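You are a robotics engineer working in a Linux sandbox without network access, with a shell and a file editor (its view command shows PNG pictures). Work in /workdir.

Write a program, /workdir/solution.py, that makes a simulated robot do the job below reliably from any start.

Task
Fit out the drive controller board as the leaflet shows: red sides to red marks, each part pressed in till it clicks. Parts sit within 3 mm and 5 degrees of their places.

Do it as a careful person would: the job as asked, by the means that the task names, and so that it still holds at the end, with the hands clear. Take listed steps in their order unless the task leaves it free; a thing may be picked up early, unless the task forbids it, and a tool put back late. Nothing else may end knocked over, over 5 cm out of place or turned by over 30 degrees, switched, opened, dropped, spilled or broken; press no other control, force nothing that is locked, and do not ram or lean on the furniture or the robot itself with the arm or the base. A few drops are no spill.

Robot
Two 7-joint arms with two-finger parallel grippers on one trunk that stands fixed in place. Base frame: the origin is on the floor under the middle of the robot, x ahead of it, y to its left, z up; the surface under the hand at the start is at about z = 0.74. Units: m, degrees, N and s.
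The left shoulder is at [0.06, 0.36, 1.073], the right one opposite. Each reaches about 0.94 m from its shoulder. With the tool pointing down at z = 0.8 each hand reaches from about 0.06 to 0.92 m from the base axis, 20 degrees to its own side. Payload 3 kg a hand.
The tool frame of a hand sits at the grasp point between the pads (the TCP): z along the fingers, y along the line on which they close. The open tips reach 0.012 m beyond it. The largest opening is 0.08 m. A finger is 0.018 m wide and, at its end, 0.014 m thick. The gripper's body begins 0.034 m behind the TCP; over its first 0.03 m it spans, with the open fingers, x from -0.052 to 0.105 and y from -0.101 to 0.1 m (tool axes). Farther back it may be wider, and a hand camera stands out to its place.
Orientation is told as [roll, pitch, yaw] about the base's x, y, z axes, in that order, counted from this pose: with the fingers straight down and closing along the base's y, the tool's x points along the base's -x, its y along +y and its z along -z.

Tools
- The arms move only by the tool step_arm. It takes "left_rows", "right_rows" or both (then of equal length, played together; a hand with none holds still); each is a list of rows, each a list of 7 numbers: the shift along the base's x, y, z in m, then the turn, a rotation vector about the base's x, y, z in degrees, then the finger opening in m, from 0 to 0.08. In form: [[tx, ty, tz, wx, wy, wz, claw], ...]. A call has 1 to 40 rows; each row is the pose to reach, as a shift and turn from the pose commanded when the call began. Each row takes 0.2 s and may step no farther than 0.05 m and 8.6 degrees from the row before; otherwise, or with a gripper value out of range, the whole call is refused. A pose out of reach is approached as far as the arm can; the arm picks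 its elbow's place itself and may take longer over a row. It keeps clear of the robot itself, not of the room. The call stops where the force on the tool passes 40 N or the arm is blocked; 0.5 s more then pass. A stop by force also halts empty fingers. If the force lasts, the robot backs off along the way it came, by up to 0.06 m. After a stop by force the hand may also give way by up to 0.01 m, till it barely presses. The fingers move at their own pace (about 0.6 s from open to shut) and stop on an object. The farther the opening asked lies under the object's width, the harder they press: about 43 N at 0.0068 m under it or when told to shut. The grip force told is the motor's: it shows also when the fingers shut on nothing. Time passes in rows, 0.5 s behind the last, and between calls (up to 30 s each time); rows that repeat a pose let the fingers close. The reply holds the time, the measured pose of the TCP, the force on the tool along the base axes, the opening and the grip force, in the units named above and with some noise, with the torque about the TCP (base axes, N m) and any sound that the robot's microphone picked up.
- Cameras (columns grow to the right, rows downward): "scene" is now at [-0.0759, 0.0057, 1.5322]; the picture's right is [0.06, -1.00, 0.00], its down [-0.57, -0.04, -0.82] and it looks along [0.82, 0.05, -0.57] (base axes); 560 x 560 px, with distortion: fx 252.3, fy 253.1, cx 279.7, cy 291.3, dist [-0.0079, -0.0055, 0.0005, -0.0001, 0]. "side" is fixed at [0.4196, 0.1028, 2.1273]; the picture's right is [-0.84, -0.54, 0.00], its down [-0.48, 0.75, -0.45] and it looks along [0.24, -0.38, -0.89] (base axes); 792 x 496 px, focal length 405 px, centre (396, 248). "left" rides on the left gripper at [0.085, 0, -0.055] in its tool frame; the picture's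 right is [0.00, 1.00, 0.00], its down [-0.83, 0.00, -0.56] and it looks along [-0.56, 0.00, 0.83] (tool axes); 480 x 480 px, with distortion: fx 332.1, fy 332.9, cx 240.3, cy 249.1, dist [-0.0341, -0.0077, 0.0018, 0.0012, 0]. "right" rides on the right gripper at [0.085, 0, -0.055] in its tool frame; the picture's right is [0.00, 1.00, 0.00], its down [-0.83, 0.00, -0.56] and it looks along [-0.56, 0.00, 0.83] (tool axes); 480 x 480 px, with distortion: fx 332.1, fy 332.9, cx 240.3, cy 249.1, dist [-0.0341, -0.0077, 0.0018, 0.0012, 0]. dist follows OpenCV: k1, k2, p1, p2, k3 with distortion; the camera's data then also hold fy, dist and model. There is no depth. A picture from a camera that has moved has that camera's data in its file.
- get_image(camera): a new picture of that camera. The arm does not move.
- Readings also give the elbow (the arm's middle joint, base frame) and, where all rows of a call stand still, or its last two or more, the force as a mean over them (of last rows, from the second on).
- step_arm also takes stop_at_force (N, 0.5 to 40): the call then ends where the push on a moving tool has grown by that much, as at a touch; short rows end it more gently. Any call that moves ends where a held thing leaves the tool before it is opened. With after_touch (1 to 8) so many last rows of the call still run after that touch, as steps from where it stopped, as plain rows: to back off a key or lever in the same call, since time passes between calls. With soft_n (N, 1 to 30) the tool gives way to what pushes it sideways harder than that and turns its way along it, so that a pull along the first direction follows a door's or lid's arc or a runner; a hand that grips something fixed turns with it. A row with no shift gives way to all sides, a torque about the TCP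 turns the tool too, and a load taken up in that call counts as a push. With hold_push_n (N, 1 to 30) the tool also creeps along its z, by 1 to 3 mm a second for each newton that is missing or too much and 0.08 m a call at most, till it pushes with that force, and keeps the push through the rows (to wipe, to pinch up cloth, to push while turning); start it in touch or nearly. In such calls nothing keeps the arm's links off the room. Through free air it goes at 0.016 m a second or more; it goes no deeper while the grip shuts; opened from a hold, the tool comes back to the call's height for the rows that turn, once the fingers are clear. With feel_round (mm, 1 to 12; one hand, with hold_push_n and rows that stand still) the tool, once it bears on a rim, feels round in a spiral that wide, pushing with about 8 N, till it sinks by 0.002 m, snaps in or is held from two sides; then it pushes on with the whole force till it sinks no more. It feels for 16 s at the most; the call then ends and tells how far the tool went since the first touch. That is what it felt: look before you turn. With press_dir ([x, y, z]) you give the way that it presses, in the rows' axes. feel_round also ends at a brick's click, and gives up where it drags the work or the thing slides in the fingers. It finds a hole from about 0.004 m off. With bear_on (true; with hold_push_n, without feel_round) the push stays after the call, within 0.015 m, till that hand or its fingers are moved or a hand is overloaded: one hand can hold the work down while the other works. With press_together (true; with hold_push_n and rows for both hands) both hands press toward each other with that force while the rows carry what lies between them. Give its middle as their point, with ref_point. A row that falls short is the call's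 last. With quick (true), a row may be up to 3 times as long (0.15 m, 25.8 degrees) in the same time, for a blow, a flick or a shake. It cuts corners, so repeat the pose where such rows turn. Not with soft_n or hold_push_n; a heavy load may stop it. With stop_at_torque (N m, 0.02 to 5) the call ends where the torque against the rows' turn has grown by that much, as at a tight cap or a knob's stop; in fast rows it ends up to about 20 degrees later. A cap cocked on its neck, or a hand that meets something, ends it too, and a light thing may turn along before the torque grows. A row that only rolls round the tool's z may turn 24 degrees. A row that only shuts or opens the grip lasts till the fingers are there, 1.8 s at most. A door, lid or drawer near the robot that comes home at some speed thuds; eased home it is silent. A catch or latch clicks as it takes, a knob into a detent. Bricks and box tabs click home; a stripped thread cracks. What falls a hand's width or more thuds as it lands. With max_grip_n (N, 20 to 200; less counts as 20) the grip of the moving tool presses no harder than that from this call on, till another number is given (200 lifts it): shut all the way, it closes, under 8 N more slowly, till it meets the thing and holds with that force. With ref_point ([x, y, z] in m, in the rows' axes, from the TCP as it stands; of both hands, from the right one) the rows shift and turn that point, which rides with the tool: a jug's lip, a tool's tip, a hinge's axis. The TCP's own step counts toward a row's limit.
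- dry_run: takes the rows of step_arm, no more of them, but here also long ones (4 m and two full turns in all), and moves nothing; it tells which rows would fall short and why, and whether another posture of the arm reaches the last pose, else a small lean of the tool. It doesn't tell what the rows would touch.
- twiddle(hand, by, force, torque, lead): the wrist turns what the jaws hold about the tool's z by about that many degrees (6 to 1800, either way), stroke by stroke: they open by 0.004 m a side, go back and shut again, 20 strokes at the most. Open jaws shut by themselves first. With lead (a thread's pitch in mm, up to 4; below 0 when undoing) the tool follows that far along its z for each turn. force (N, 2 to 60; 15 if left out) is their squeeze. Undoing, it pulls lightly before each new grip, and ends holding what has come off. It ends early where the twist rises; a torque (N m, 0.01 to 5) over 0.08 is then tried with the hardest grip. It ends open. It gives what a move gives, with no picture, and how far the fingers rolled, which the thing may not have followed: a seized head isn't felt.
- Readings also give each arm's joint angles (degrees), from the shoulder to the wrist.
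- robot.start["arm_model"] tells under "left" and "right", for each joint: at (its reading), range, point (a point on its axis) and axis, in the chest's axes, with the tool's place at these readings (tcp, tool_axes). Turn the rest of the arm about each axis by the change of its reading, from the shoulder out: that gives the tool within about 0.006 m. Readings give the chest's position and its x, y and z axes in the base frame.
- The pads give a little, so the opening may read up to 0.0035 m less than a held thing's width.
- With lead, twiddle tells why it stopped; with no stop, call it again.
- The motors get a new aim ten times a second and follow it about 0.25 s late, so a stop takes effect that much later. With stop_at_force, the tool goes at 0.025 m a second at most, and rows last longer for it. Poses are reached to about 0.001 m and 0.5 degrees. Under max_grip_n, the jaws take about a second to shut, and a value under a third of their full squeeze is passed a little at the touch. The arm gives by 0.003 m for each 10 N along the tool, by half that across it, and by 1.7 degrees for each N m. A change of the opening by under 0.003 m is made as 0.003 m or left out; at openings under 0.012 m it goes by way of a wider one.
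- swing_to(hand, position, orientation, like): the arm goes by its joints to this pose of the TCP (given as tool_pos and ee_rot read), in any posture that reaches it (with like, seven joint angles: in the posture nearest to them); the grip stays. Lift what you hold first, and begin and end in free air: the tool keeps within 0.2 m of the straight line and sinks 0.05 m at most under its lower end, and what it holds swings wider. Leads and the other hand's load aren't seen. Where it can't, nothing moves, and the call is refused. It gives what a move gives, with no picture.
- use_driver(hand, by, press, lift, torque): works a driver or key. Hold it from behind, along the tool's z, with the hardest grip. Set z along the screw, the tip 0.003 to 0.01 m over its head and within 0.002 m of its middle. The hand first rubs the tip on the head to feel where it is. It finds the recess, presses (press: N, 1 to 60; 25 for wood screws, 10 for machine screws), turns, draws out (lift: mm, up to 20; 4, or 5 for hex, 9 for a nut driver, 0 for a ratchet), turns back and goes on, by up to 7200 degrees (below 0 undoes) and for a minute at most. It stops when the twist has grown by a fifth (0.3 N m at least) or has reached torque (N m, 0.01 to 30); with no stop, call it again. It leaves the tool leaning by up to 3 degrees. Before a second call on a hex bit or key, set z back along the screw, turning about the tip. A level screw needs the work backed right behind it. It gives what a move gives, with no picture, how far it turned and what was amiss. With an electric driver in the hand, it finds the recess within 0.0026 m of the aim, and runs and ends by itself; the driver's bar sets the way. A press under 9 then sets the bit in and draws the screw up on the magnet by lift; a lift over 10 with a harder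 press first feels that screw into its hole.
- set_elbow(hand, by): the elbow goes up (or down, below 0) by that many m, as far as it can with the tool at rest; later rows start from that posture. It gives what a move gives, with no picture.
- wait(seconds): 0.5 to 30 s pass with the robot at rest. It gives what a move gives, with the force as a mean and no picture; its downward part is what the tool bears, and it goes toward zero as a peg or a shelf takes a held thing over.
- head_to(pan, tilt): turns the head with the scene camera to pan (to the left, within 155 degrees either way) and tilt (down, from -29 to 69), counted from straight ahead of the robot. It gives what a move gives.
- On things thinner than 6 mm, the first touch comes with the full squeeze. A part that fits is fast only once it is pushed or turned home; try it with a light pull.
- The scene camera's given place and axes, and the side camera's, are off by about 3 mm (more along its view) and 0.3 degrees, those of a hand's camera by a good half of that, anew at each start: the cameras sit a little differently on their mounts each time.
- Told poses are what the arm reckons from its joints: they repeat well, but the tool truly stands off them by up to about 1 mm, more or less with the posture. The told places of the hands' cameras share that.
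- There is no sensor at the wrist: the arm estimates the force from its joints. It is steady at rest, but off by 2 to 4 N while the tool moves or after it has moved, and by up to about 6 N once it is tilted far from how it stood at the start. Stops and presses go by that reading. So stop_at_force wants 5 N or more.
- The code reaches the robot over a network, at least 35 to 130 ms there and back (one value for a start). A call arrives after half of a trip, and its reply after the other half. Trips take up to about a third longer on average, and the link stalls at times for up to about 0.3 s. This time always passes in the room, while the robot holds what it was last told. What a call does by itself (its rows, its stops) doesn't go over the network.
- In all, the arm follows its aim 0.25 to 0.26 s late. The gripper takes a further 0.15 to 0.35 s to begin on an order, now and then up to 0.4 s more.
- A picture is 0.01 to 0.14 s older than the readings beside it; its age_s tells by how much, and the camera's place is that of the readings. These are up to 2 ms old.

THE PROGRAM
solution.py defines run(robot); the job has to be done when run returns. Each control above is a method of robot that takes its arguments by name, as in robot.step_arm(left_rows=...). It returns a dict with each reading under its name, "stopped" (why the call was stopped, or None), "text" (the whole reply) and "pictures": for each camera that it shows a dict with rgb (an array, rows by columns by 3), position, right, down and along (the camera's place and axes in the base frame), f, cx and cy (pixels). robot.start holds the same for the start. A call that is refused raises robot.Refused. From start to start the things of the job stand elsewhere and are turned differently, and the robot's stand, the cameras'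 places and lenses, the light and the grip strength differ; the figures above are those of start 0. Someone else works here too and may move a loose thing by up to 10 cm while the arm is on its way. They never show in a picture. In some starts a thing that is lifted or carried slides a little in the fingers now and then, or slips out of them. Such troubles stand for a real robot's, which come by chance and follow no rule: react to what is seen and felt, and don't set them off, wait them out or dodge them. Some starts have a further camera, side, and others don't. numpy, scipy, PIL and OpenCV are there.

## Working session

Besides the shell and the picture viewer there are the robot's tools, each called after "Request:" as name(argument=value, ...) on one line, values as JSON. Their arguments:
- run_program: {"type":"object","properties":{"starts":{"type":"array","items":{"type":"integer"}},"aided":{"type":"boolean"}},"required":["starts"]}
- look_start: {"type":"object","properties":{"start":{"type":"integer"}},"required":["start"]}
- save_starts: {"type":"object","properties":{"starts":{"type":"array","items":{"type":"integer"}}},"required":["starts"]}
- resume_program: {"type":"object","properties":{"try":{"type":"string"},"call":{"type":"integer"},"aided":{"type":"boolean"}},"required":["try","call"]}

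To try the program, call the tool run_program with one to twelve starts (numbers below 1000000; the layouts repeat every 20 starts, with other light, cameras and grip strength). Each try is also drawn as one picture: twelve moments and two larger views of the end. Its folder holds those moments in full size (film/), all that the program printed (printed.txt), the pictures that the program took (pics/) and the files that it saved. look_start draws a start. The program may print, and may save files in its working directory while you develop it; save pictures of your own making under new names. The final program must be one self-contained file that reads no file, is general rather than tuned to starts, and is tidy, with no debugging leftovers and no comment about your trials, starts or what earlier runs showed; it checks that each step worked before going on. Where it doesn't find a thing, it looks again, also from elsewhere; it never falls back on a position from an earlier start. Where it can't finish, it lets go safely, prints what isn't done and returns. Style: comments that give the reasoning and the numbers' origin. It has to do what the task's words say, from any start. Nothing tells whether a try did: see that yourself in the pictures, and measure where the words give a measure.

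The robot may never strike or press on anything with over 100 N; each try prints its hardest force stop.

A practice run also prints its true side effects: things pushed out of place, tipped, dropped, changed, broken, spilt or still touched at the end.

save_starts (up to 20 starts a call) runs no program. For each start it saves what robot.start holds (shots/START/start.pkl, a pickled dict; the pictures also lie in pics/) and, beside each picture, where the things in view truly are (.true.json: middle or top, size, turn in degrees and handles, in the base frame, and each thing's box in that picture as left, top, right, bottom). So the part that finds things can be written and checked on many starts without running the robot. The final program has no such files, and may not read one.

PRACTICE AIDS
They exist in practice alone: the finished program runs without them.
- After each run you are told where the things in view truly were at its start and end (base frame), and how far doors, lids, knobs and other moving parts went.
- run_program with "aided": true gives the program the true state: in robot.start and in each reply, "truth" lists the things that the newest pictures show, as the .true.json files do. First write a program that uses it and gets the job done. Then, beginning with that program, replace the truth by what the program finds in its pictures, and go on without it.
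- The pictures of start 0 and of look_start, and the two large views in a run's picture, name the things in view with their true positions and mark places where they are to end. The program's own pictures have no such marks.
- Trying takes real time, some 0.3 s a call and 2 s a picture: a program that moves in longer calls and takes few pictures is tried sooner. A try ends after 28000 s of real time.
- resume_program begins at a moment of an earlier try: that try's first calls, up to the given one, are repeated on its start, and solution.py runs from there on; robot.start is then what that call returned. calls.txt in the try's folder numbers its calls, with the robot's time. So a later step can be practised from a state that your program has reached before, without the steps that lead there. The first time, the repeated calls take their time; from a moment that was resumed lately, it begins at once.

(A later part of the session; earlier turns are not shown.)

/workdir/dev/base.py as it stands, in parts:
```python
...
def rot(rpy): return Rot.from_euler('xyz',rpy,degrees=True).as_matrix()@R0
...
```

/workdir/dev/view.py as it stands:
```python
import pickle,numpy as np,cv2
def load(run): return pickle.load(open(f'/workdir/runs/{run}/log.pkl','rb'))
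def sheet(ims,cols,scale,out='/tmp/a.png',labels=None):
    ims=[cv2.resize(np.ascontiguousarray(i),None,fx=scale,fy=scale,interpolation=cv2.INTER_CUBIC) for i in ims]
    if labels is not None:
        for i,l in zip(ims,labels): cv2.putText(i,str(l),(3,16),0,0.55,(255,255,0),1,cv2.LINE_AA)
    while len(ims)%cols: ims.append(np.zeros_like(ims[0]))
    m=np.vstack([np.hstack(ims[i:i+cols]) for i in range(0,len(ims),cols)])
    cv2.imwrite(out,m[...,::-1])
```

View /tmp/a.png

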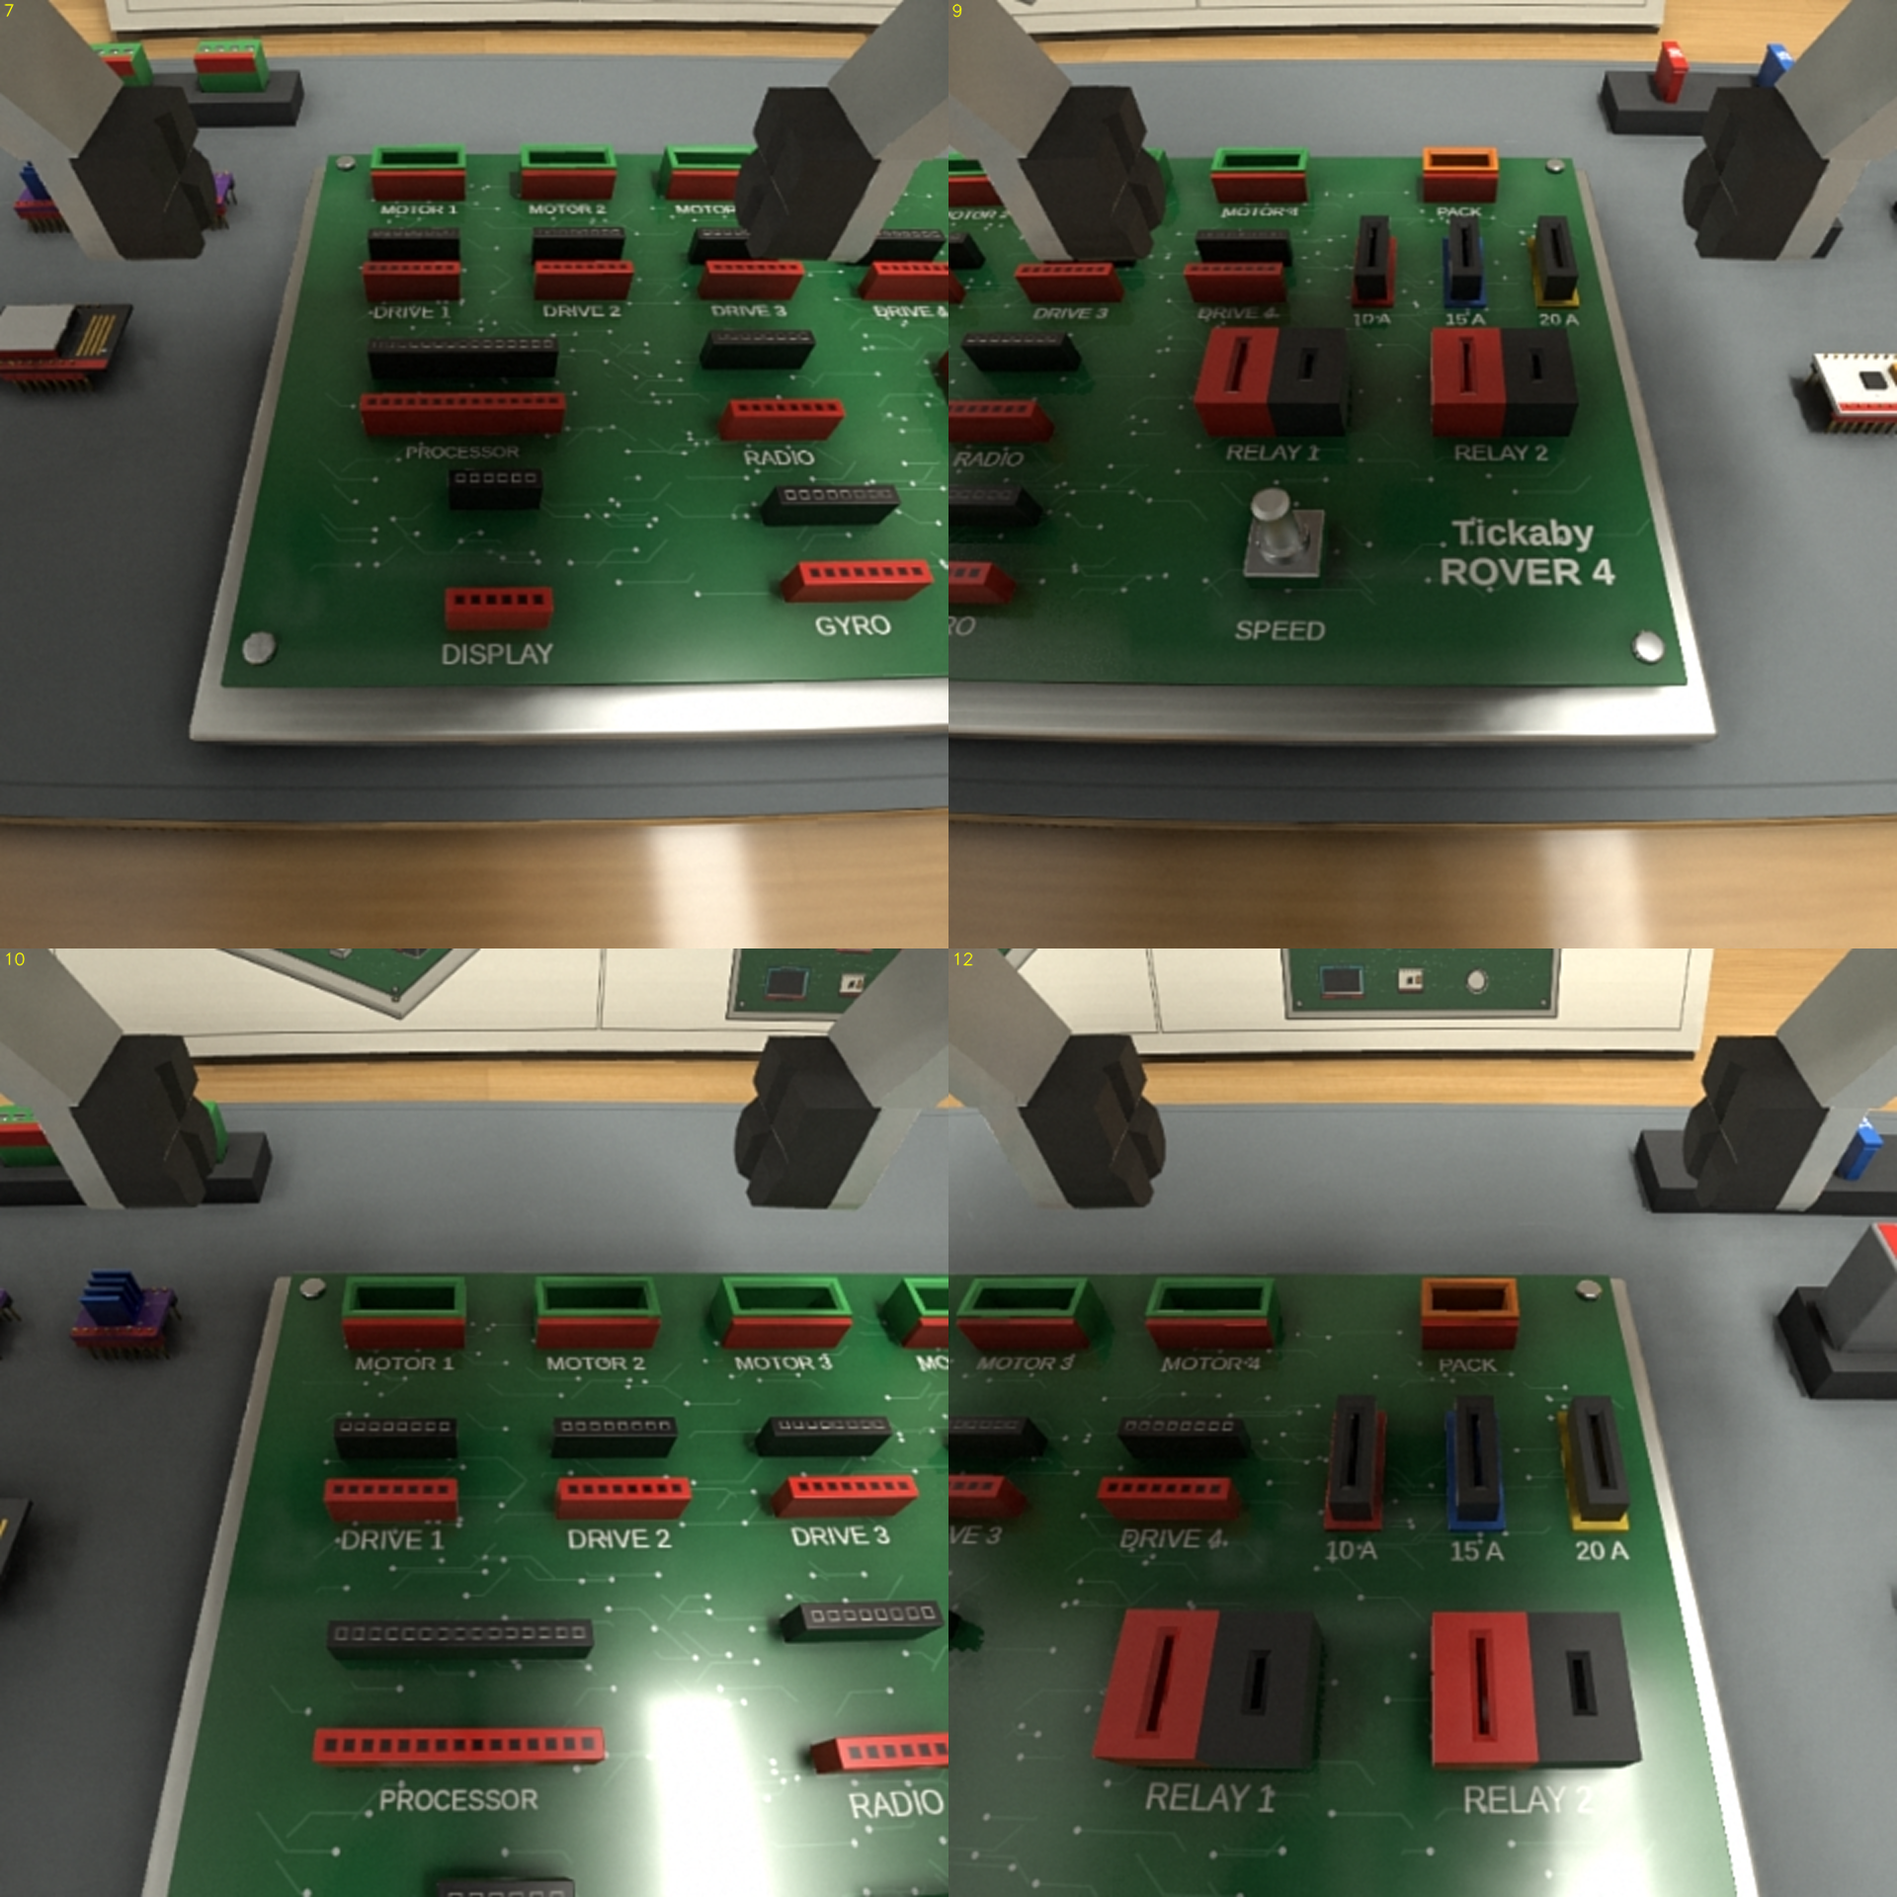

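```bash
cd /workdir; python3 -c "
import sys; sys.path.insert(0,'dev')
from view import *
L=load('004_start16')
print(len(L))
def crop(i): return np.rot90(L[i]['rgb'],2)[90:400]
ids=(24,25,26,29,30,31,33,34,37)
sheet([crop(i) for i in ids],3,1.38,labels=ids)
ids=(40,41,42,44,45,46,49,50,53,54,55,51)
sheet([crop(i) for i in ids],3,1.38,labels=ids,out='/tmp/b.png')
"
```

```text
62
```

View /tmp/a.png

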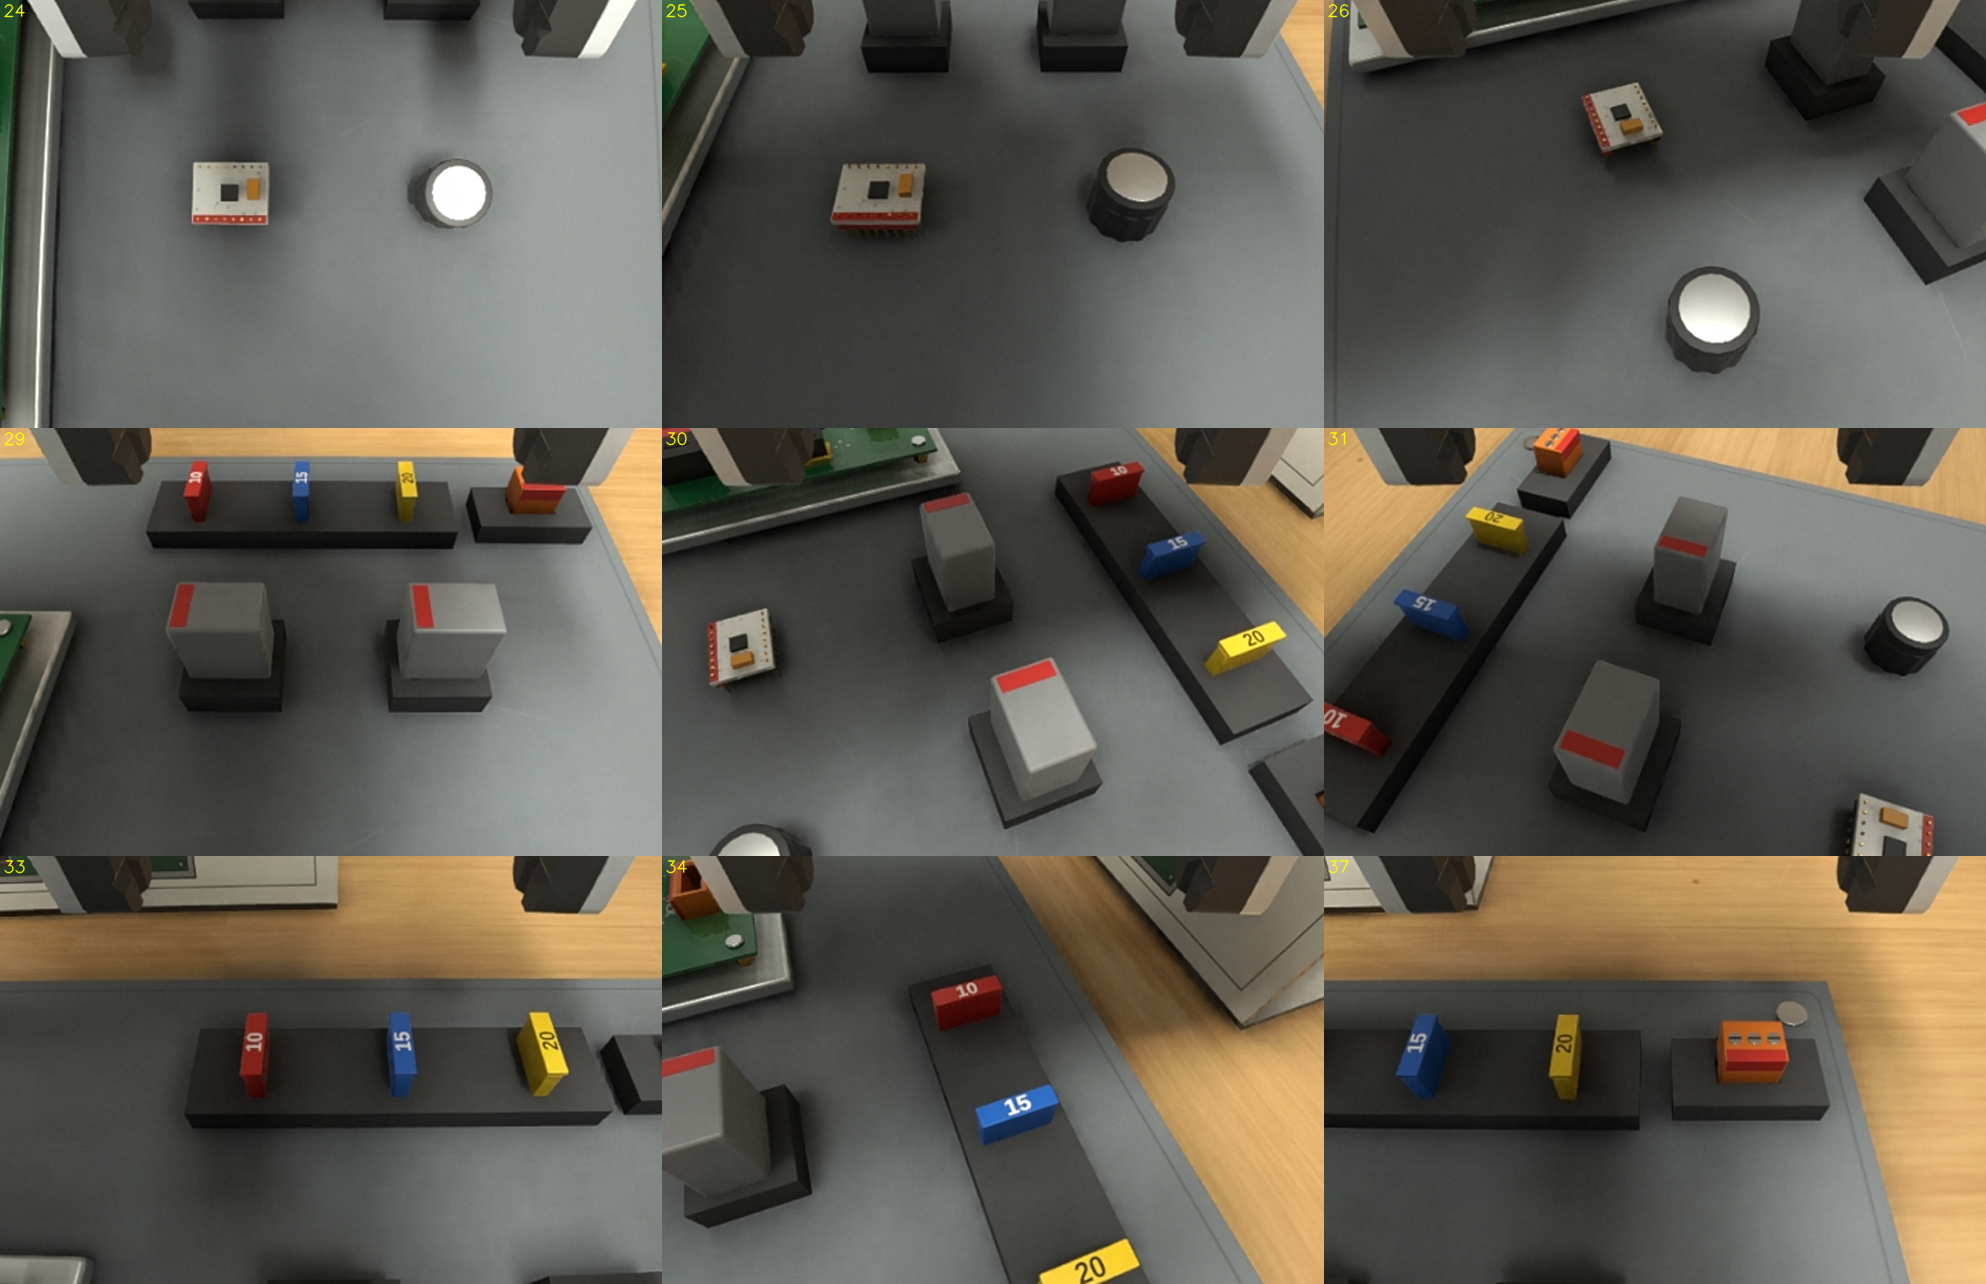

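View /tmp/b.png

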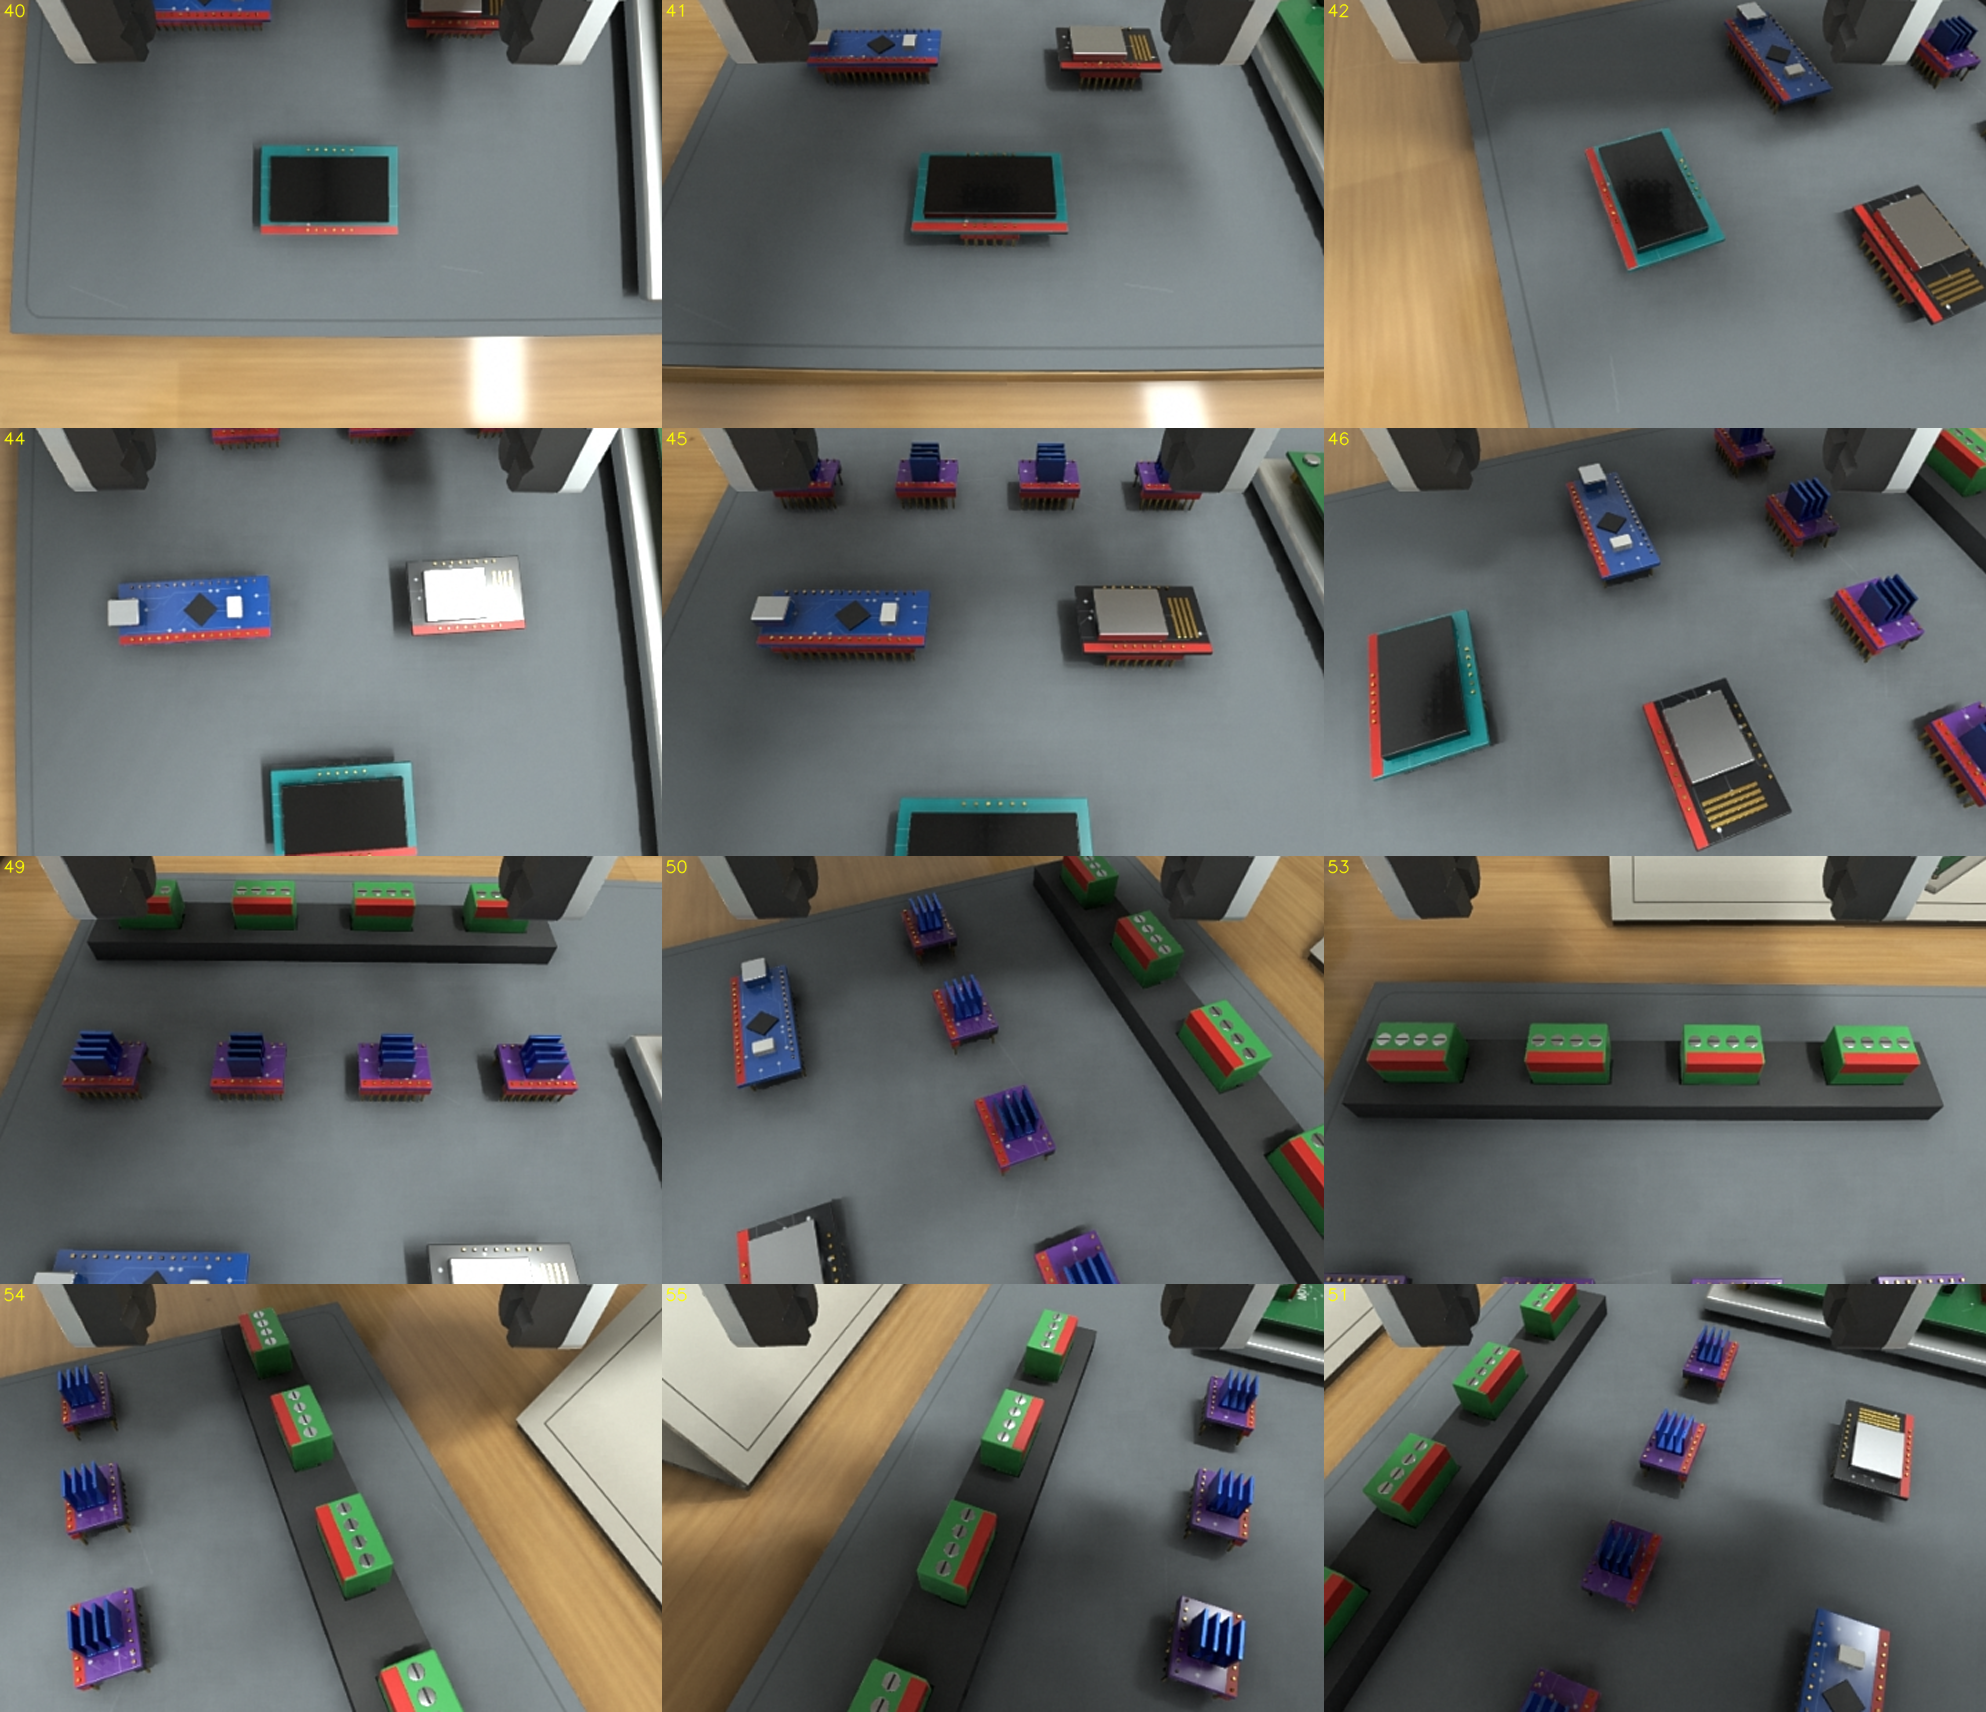

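```bash
cd /workdir; cat >> dev/view.py <<'EOF'
def proj(p,P):
    R=np.array([p['right'],p['down'],p['along']]); U,_,Vt=np.linalg.svd(R); R=U@Vt
    q=(P-np.array(p['position']))@R.T
    x=q[...,0]/q[...,2]; y=q[...,1]/q[...,2]; k1,k2,p1,p2,k3=p.get('dist',[0]*5)
    r2=x*x+y*y; f=1+k1*r2+k2*r2*r2+k3*r2**3
    return np.stack([p['cx']+p['f']*(x*f+2*p1*x*y+p2*(r2+2*x*x)),p['cy']+p.get('fy',p['f'])*(y*f+p1*(r2+2*y*y)+2*p2*x*y)],-1)
def ortho(p,c,z,w,h,s,grid=10):
    """top view in the object's frame (x right = -Y base, y up = +X base), mm, s px/mm"""
    u,v=np.meshgrid((np.arange(int(w*s))+.5)/s-w/2,h/2-(np.arange(int(h*s))+.5)/s)
    P=np.stack([c[0]+v/1e3,c[1]-u/1e3,np.full_like(u,z)],-1)
    q=proj(p,P).astype(np.float32)
    im=cv2.remap(p['rgb'],q[...,0],q[...,1],cv2.INTER_CUBIC)
    if grid:
        o=im.copy()
        for a in np.arange(-int(w/2//grid)*grid,w/2,grid):
            X=int(round((a+w/2)*s-.5)); cv2.line(o,(X,0),(X,im.shape[0]),(255,255,0),1); cv2.putText(im,'%g'%a,(X+2,12),0,0.4,(255,255,255),1)
        for a in np.arange(-int(h/2//grid)*grid,h/2,grid):
            Y=int(round((h/2-a)*s-.5)); cv2.line(o,(0,Y),(im.shape[1],Y),(255,255,0),1); cv2.putText(im,'%g'%a,(2,Y-2),0,0.4,(255,255,255),1)
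        im=cv2.addWeighted(im,.75,o,.25,0)
    return im
EOF
python3 -c "
import sys; sys.path.insert(0,'dev')
from view import *
L=load('004_start16')
c=(0.692,-0.055)
# plane sweep for the board top and the red header top
def red(im): im=im.astype(float); return np.clip((im[...,0]-1.5*im[...,1])/(im.sum(-1)+20),0,1)
def hp(im):
    g=im.astype(float).sum(-1); return g-cv2.GaussianBlur(g,(0,0),4)
for z in np.arange(0.760,0.772,0.0005):
    a=[hp(ortho(L[i],(0.64,-0.145),z,40,20,4,0)) for i in (3,9,23,13,14,18,19)]
    C=np.corrcoef([x.ravel() for x in a]); print(round(z,4),round(C.mean(),3))
cv2.imwrite('/tmp/a.png',ortho(L[0],c,0.774,260,180,7)[...,::-1])
"
```

```text
0.76 0.144
0.7605 0.143
0.761 0.139
0.7615 0.136
0.762 0.135
0.7625 0.132
0.763 0.125
0.7635 0.114
0.764 0.104
0.7645 0.101
0.765 0.109
0.7655 0.124
0.766 0.139
0.7665 0.162
0.767 0.202
0.7675 0.233
0.768 0.219
0.7685 0.185
0.769 0.171
0.7695 0.166
0.77 0.148
0.7705 0.135
0.771 0.144
0.7715 0.17
0.772 0.188
```

View /tmp/a.png

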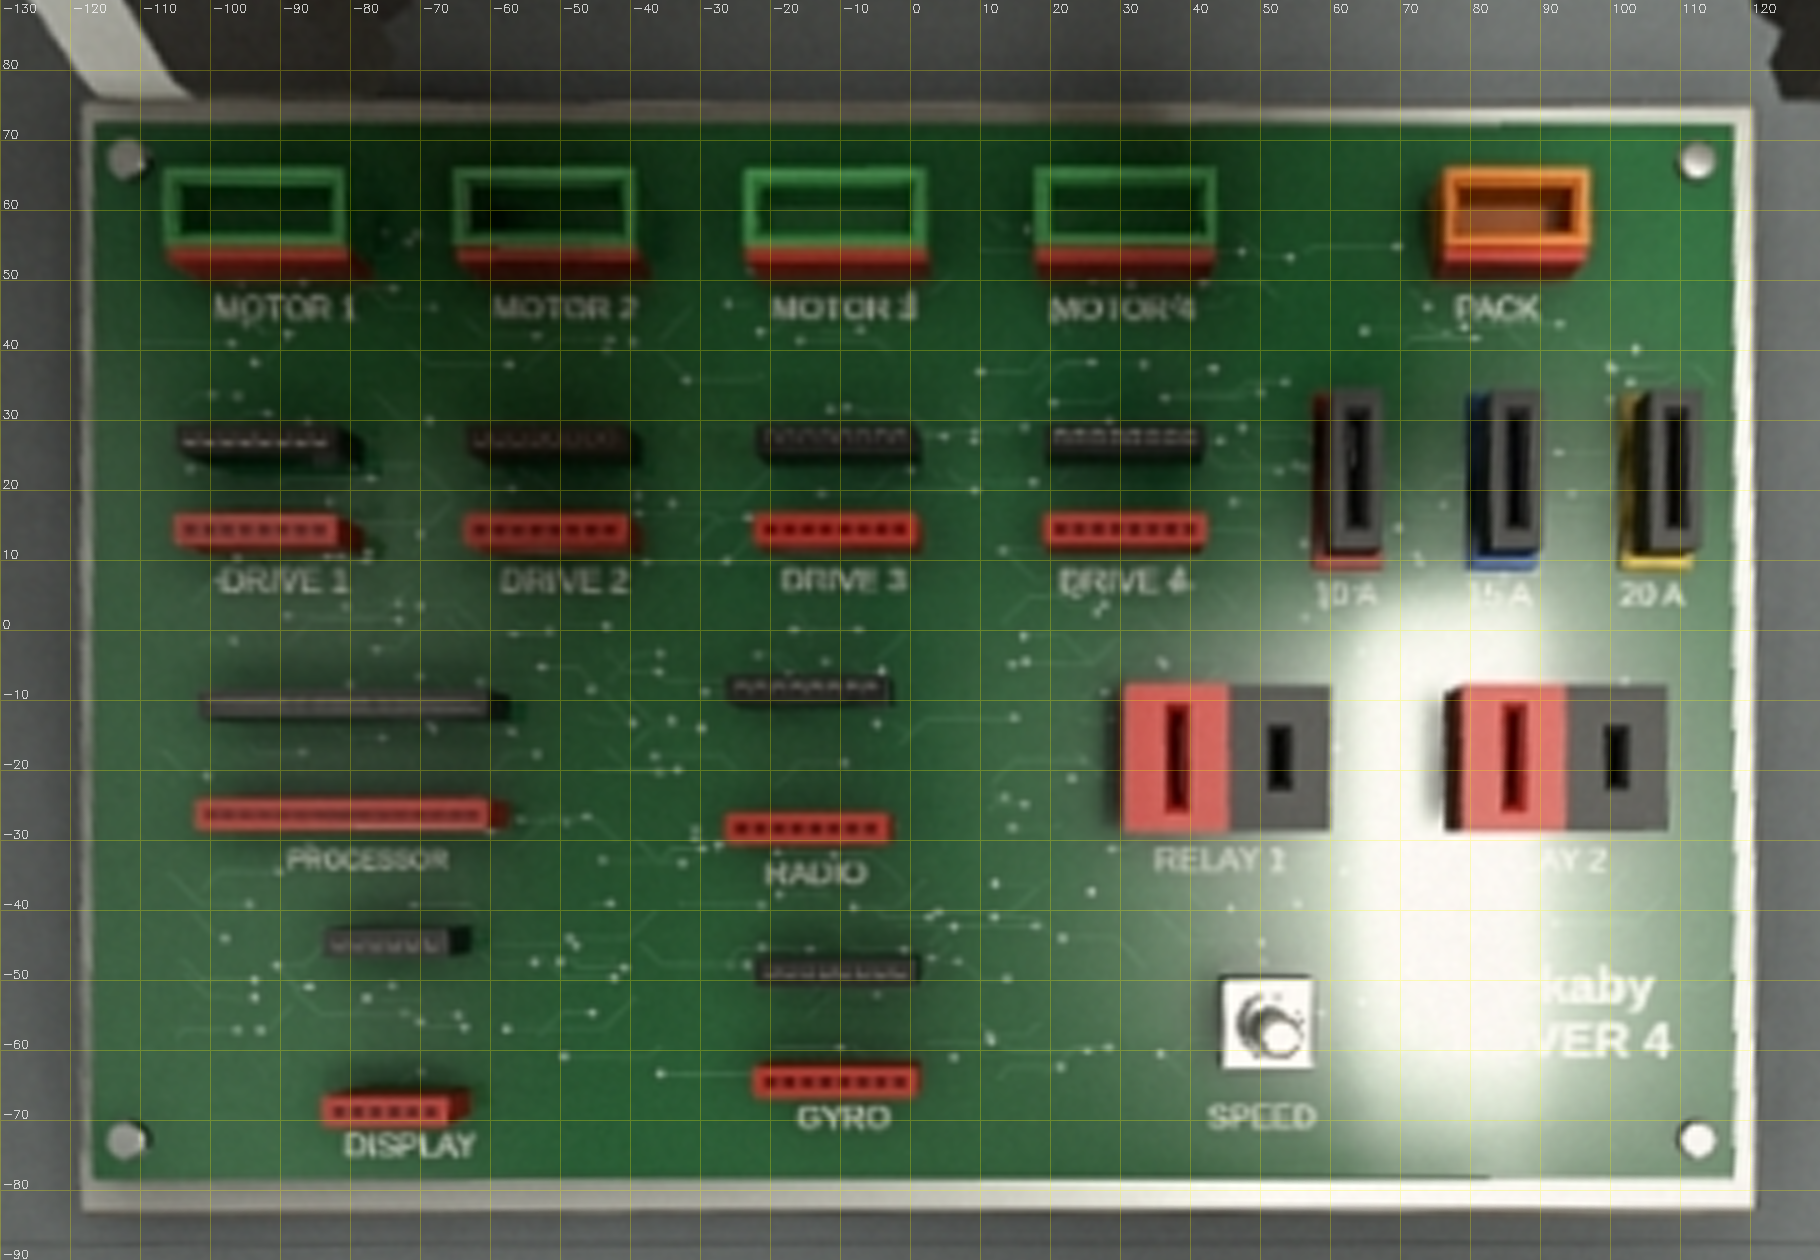

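```bash
cd /workdir; python3 -c "
import sys; sys.path.insert(0,'dev')
from view import *
from base import rot
L=load('004_start16')
for s in (0,1,2,16):
    st=pickle.load(open(f'shots/{s}/start.pkl','rb'))
    for h in ('left','right'):
        p=st['pictures'][h]; R=rot(st[h+'_ee_rot'])
        print(s,h,np.round(R.T@(p['position']-np.array(st[h+'_tool_pos']))*1e3,2),np.round(R.T@p['along'],4),np.round(R.T@p['right'],4))
for h in ('left','right'):
    A=np.array([np.r_[rot(p['ee_rot']).T@(p['position']-np.array(p['tool_pos']))*1e3,rot(p['ee_rot']).T@p['along']*1e3,rot(p['ee_rot']).T@p['right']*1e3] for p in L if p['hand']==h]); print(A.mean(0).round(2),A.std(0).round(2))
def z(i,P,n=60):
    u=proj(L[i],np.array(P)).astype(int); return np.rot90(L[i]['rgb'][u[1]-n:u[1]+n,u[0]-n:u[0]+n],2)
ims=[z(45,(0.702,0.205,0.76),65),z(45,(0.702,0.13,0.76),65),z(46,(0.702,0.125,0.76),65),z(49,(0.762,0.146,0.762),65),z(53,(0.826,0.146,0.765),65),z(50,(0.762,0.146,0.762),65)]
sheet(ims,3,5)
"
```

```text
0 left [ 84.1   -0.75 -54.7 ] [-5.617e-01 -1.000e-04  8.273e-01] [8.e-04 1.e+00 7.e-04]
0 right [ 83.5    0.3  -55.05] [-5.615e-01  3.000e-04  8.276e-01] [1.3e-03 1.0e+00 5.0e-04]
1 left [ 86.1    1.05 -54.6 ] [-0.5647  0.0011  0.8254] [ 7.e-04  1.e+00 -9.e-04]
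1 right [ 86.7  -0.8 -54.7] [-0.565   0.0011  0.825 ] [ 1.4e-03  1.0e+00 -4.0e-04]
2 left [ 84.81   1.45 -54.5 ] [-5.628e-01  5.000e-04  8.266e-01] [ 3.e-04  1.e+00 -2.e-04]
2 right [ 86.5    1.15 -55.1 ] [-5.619e-01  2.000e-04  8.271e-01] [ 1.e-04  1.e+00 -3.e-04]
16 left [ 85.4    1.55 -54.6 ] [-5.607e-01  8.000e-04  8.280e-01] [ 3.e-04  1.e+00 -8.e-04]
16 right [ 86.8   0.2 -54.9] [-5.607e-01 -2.000e-04  8.279e-01] [-1.2e-03  1.0e+00 -6.0e-04]
[ 8.5180e+01  8.6000e-01 -5.4450e+01 -5.6150e+02  4.0000e-02  8.2748e+02
 -4.2000e-01  1.0000e+03 -3.2000e-01] [1.01 0.48 0.15 0.66 1.12 0.44 0.55 0.03 1.22]
[ 8.6150e+01  1.5000e-01 -5.4670e+01 -5.6157e+02  1.4000e-01  8.2744e+02
 -1.8000e-01  1.0000e+03 -2.9000e-01] [0.64 1.09 0.39 0.84 1.07 0.55 0.5  0.02 1.23]
```

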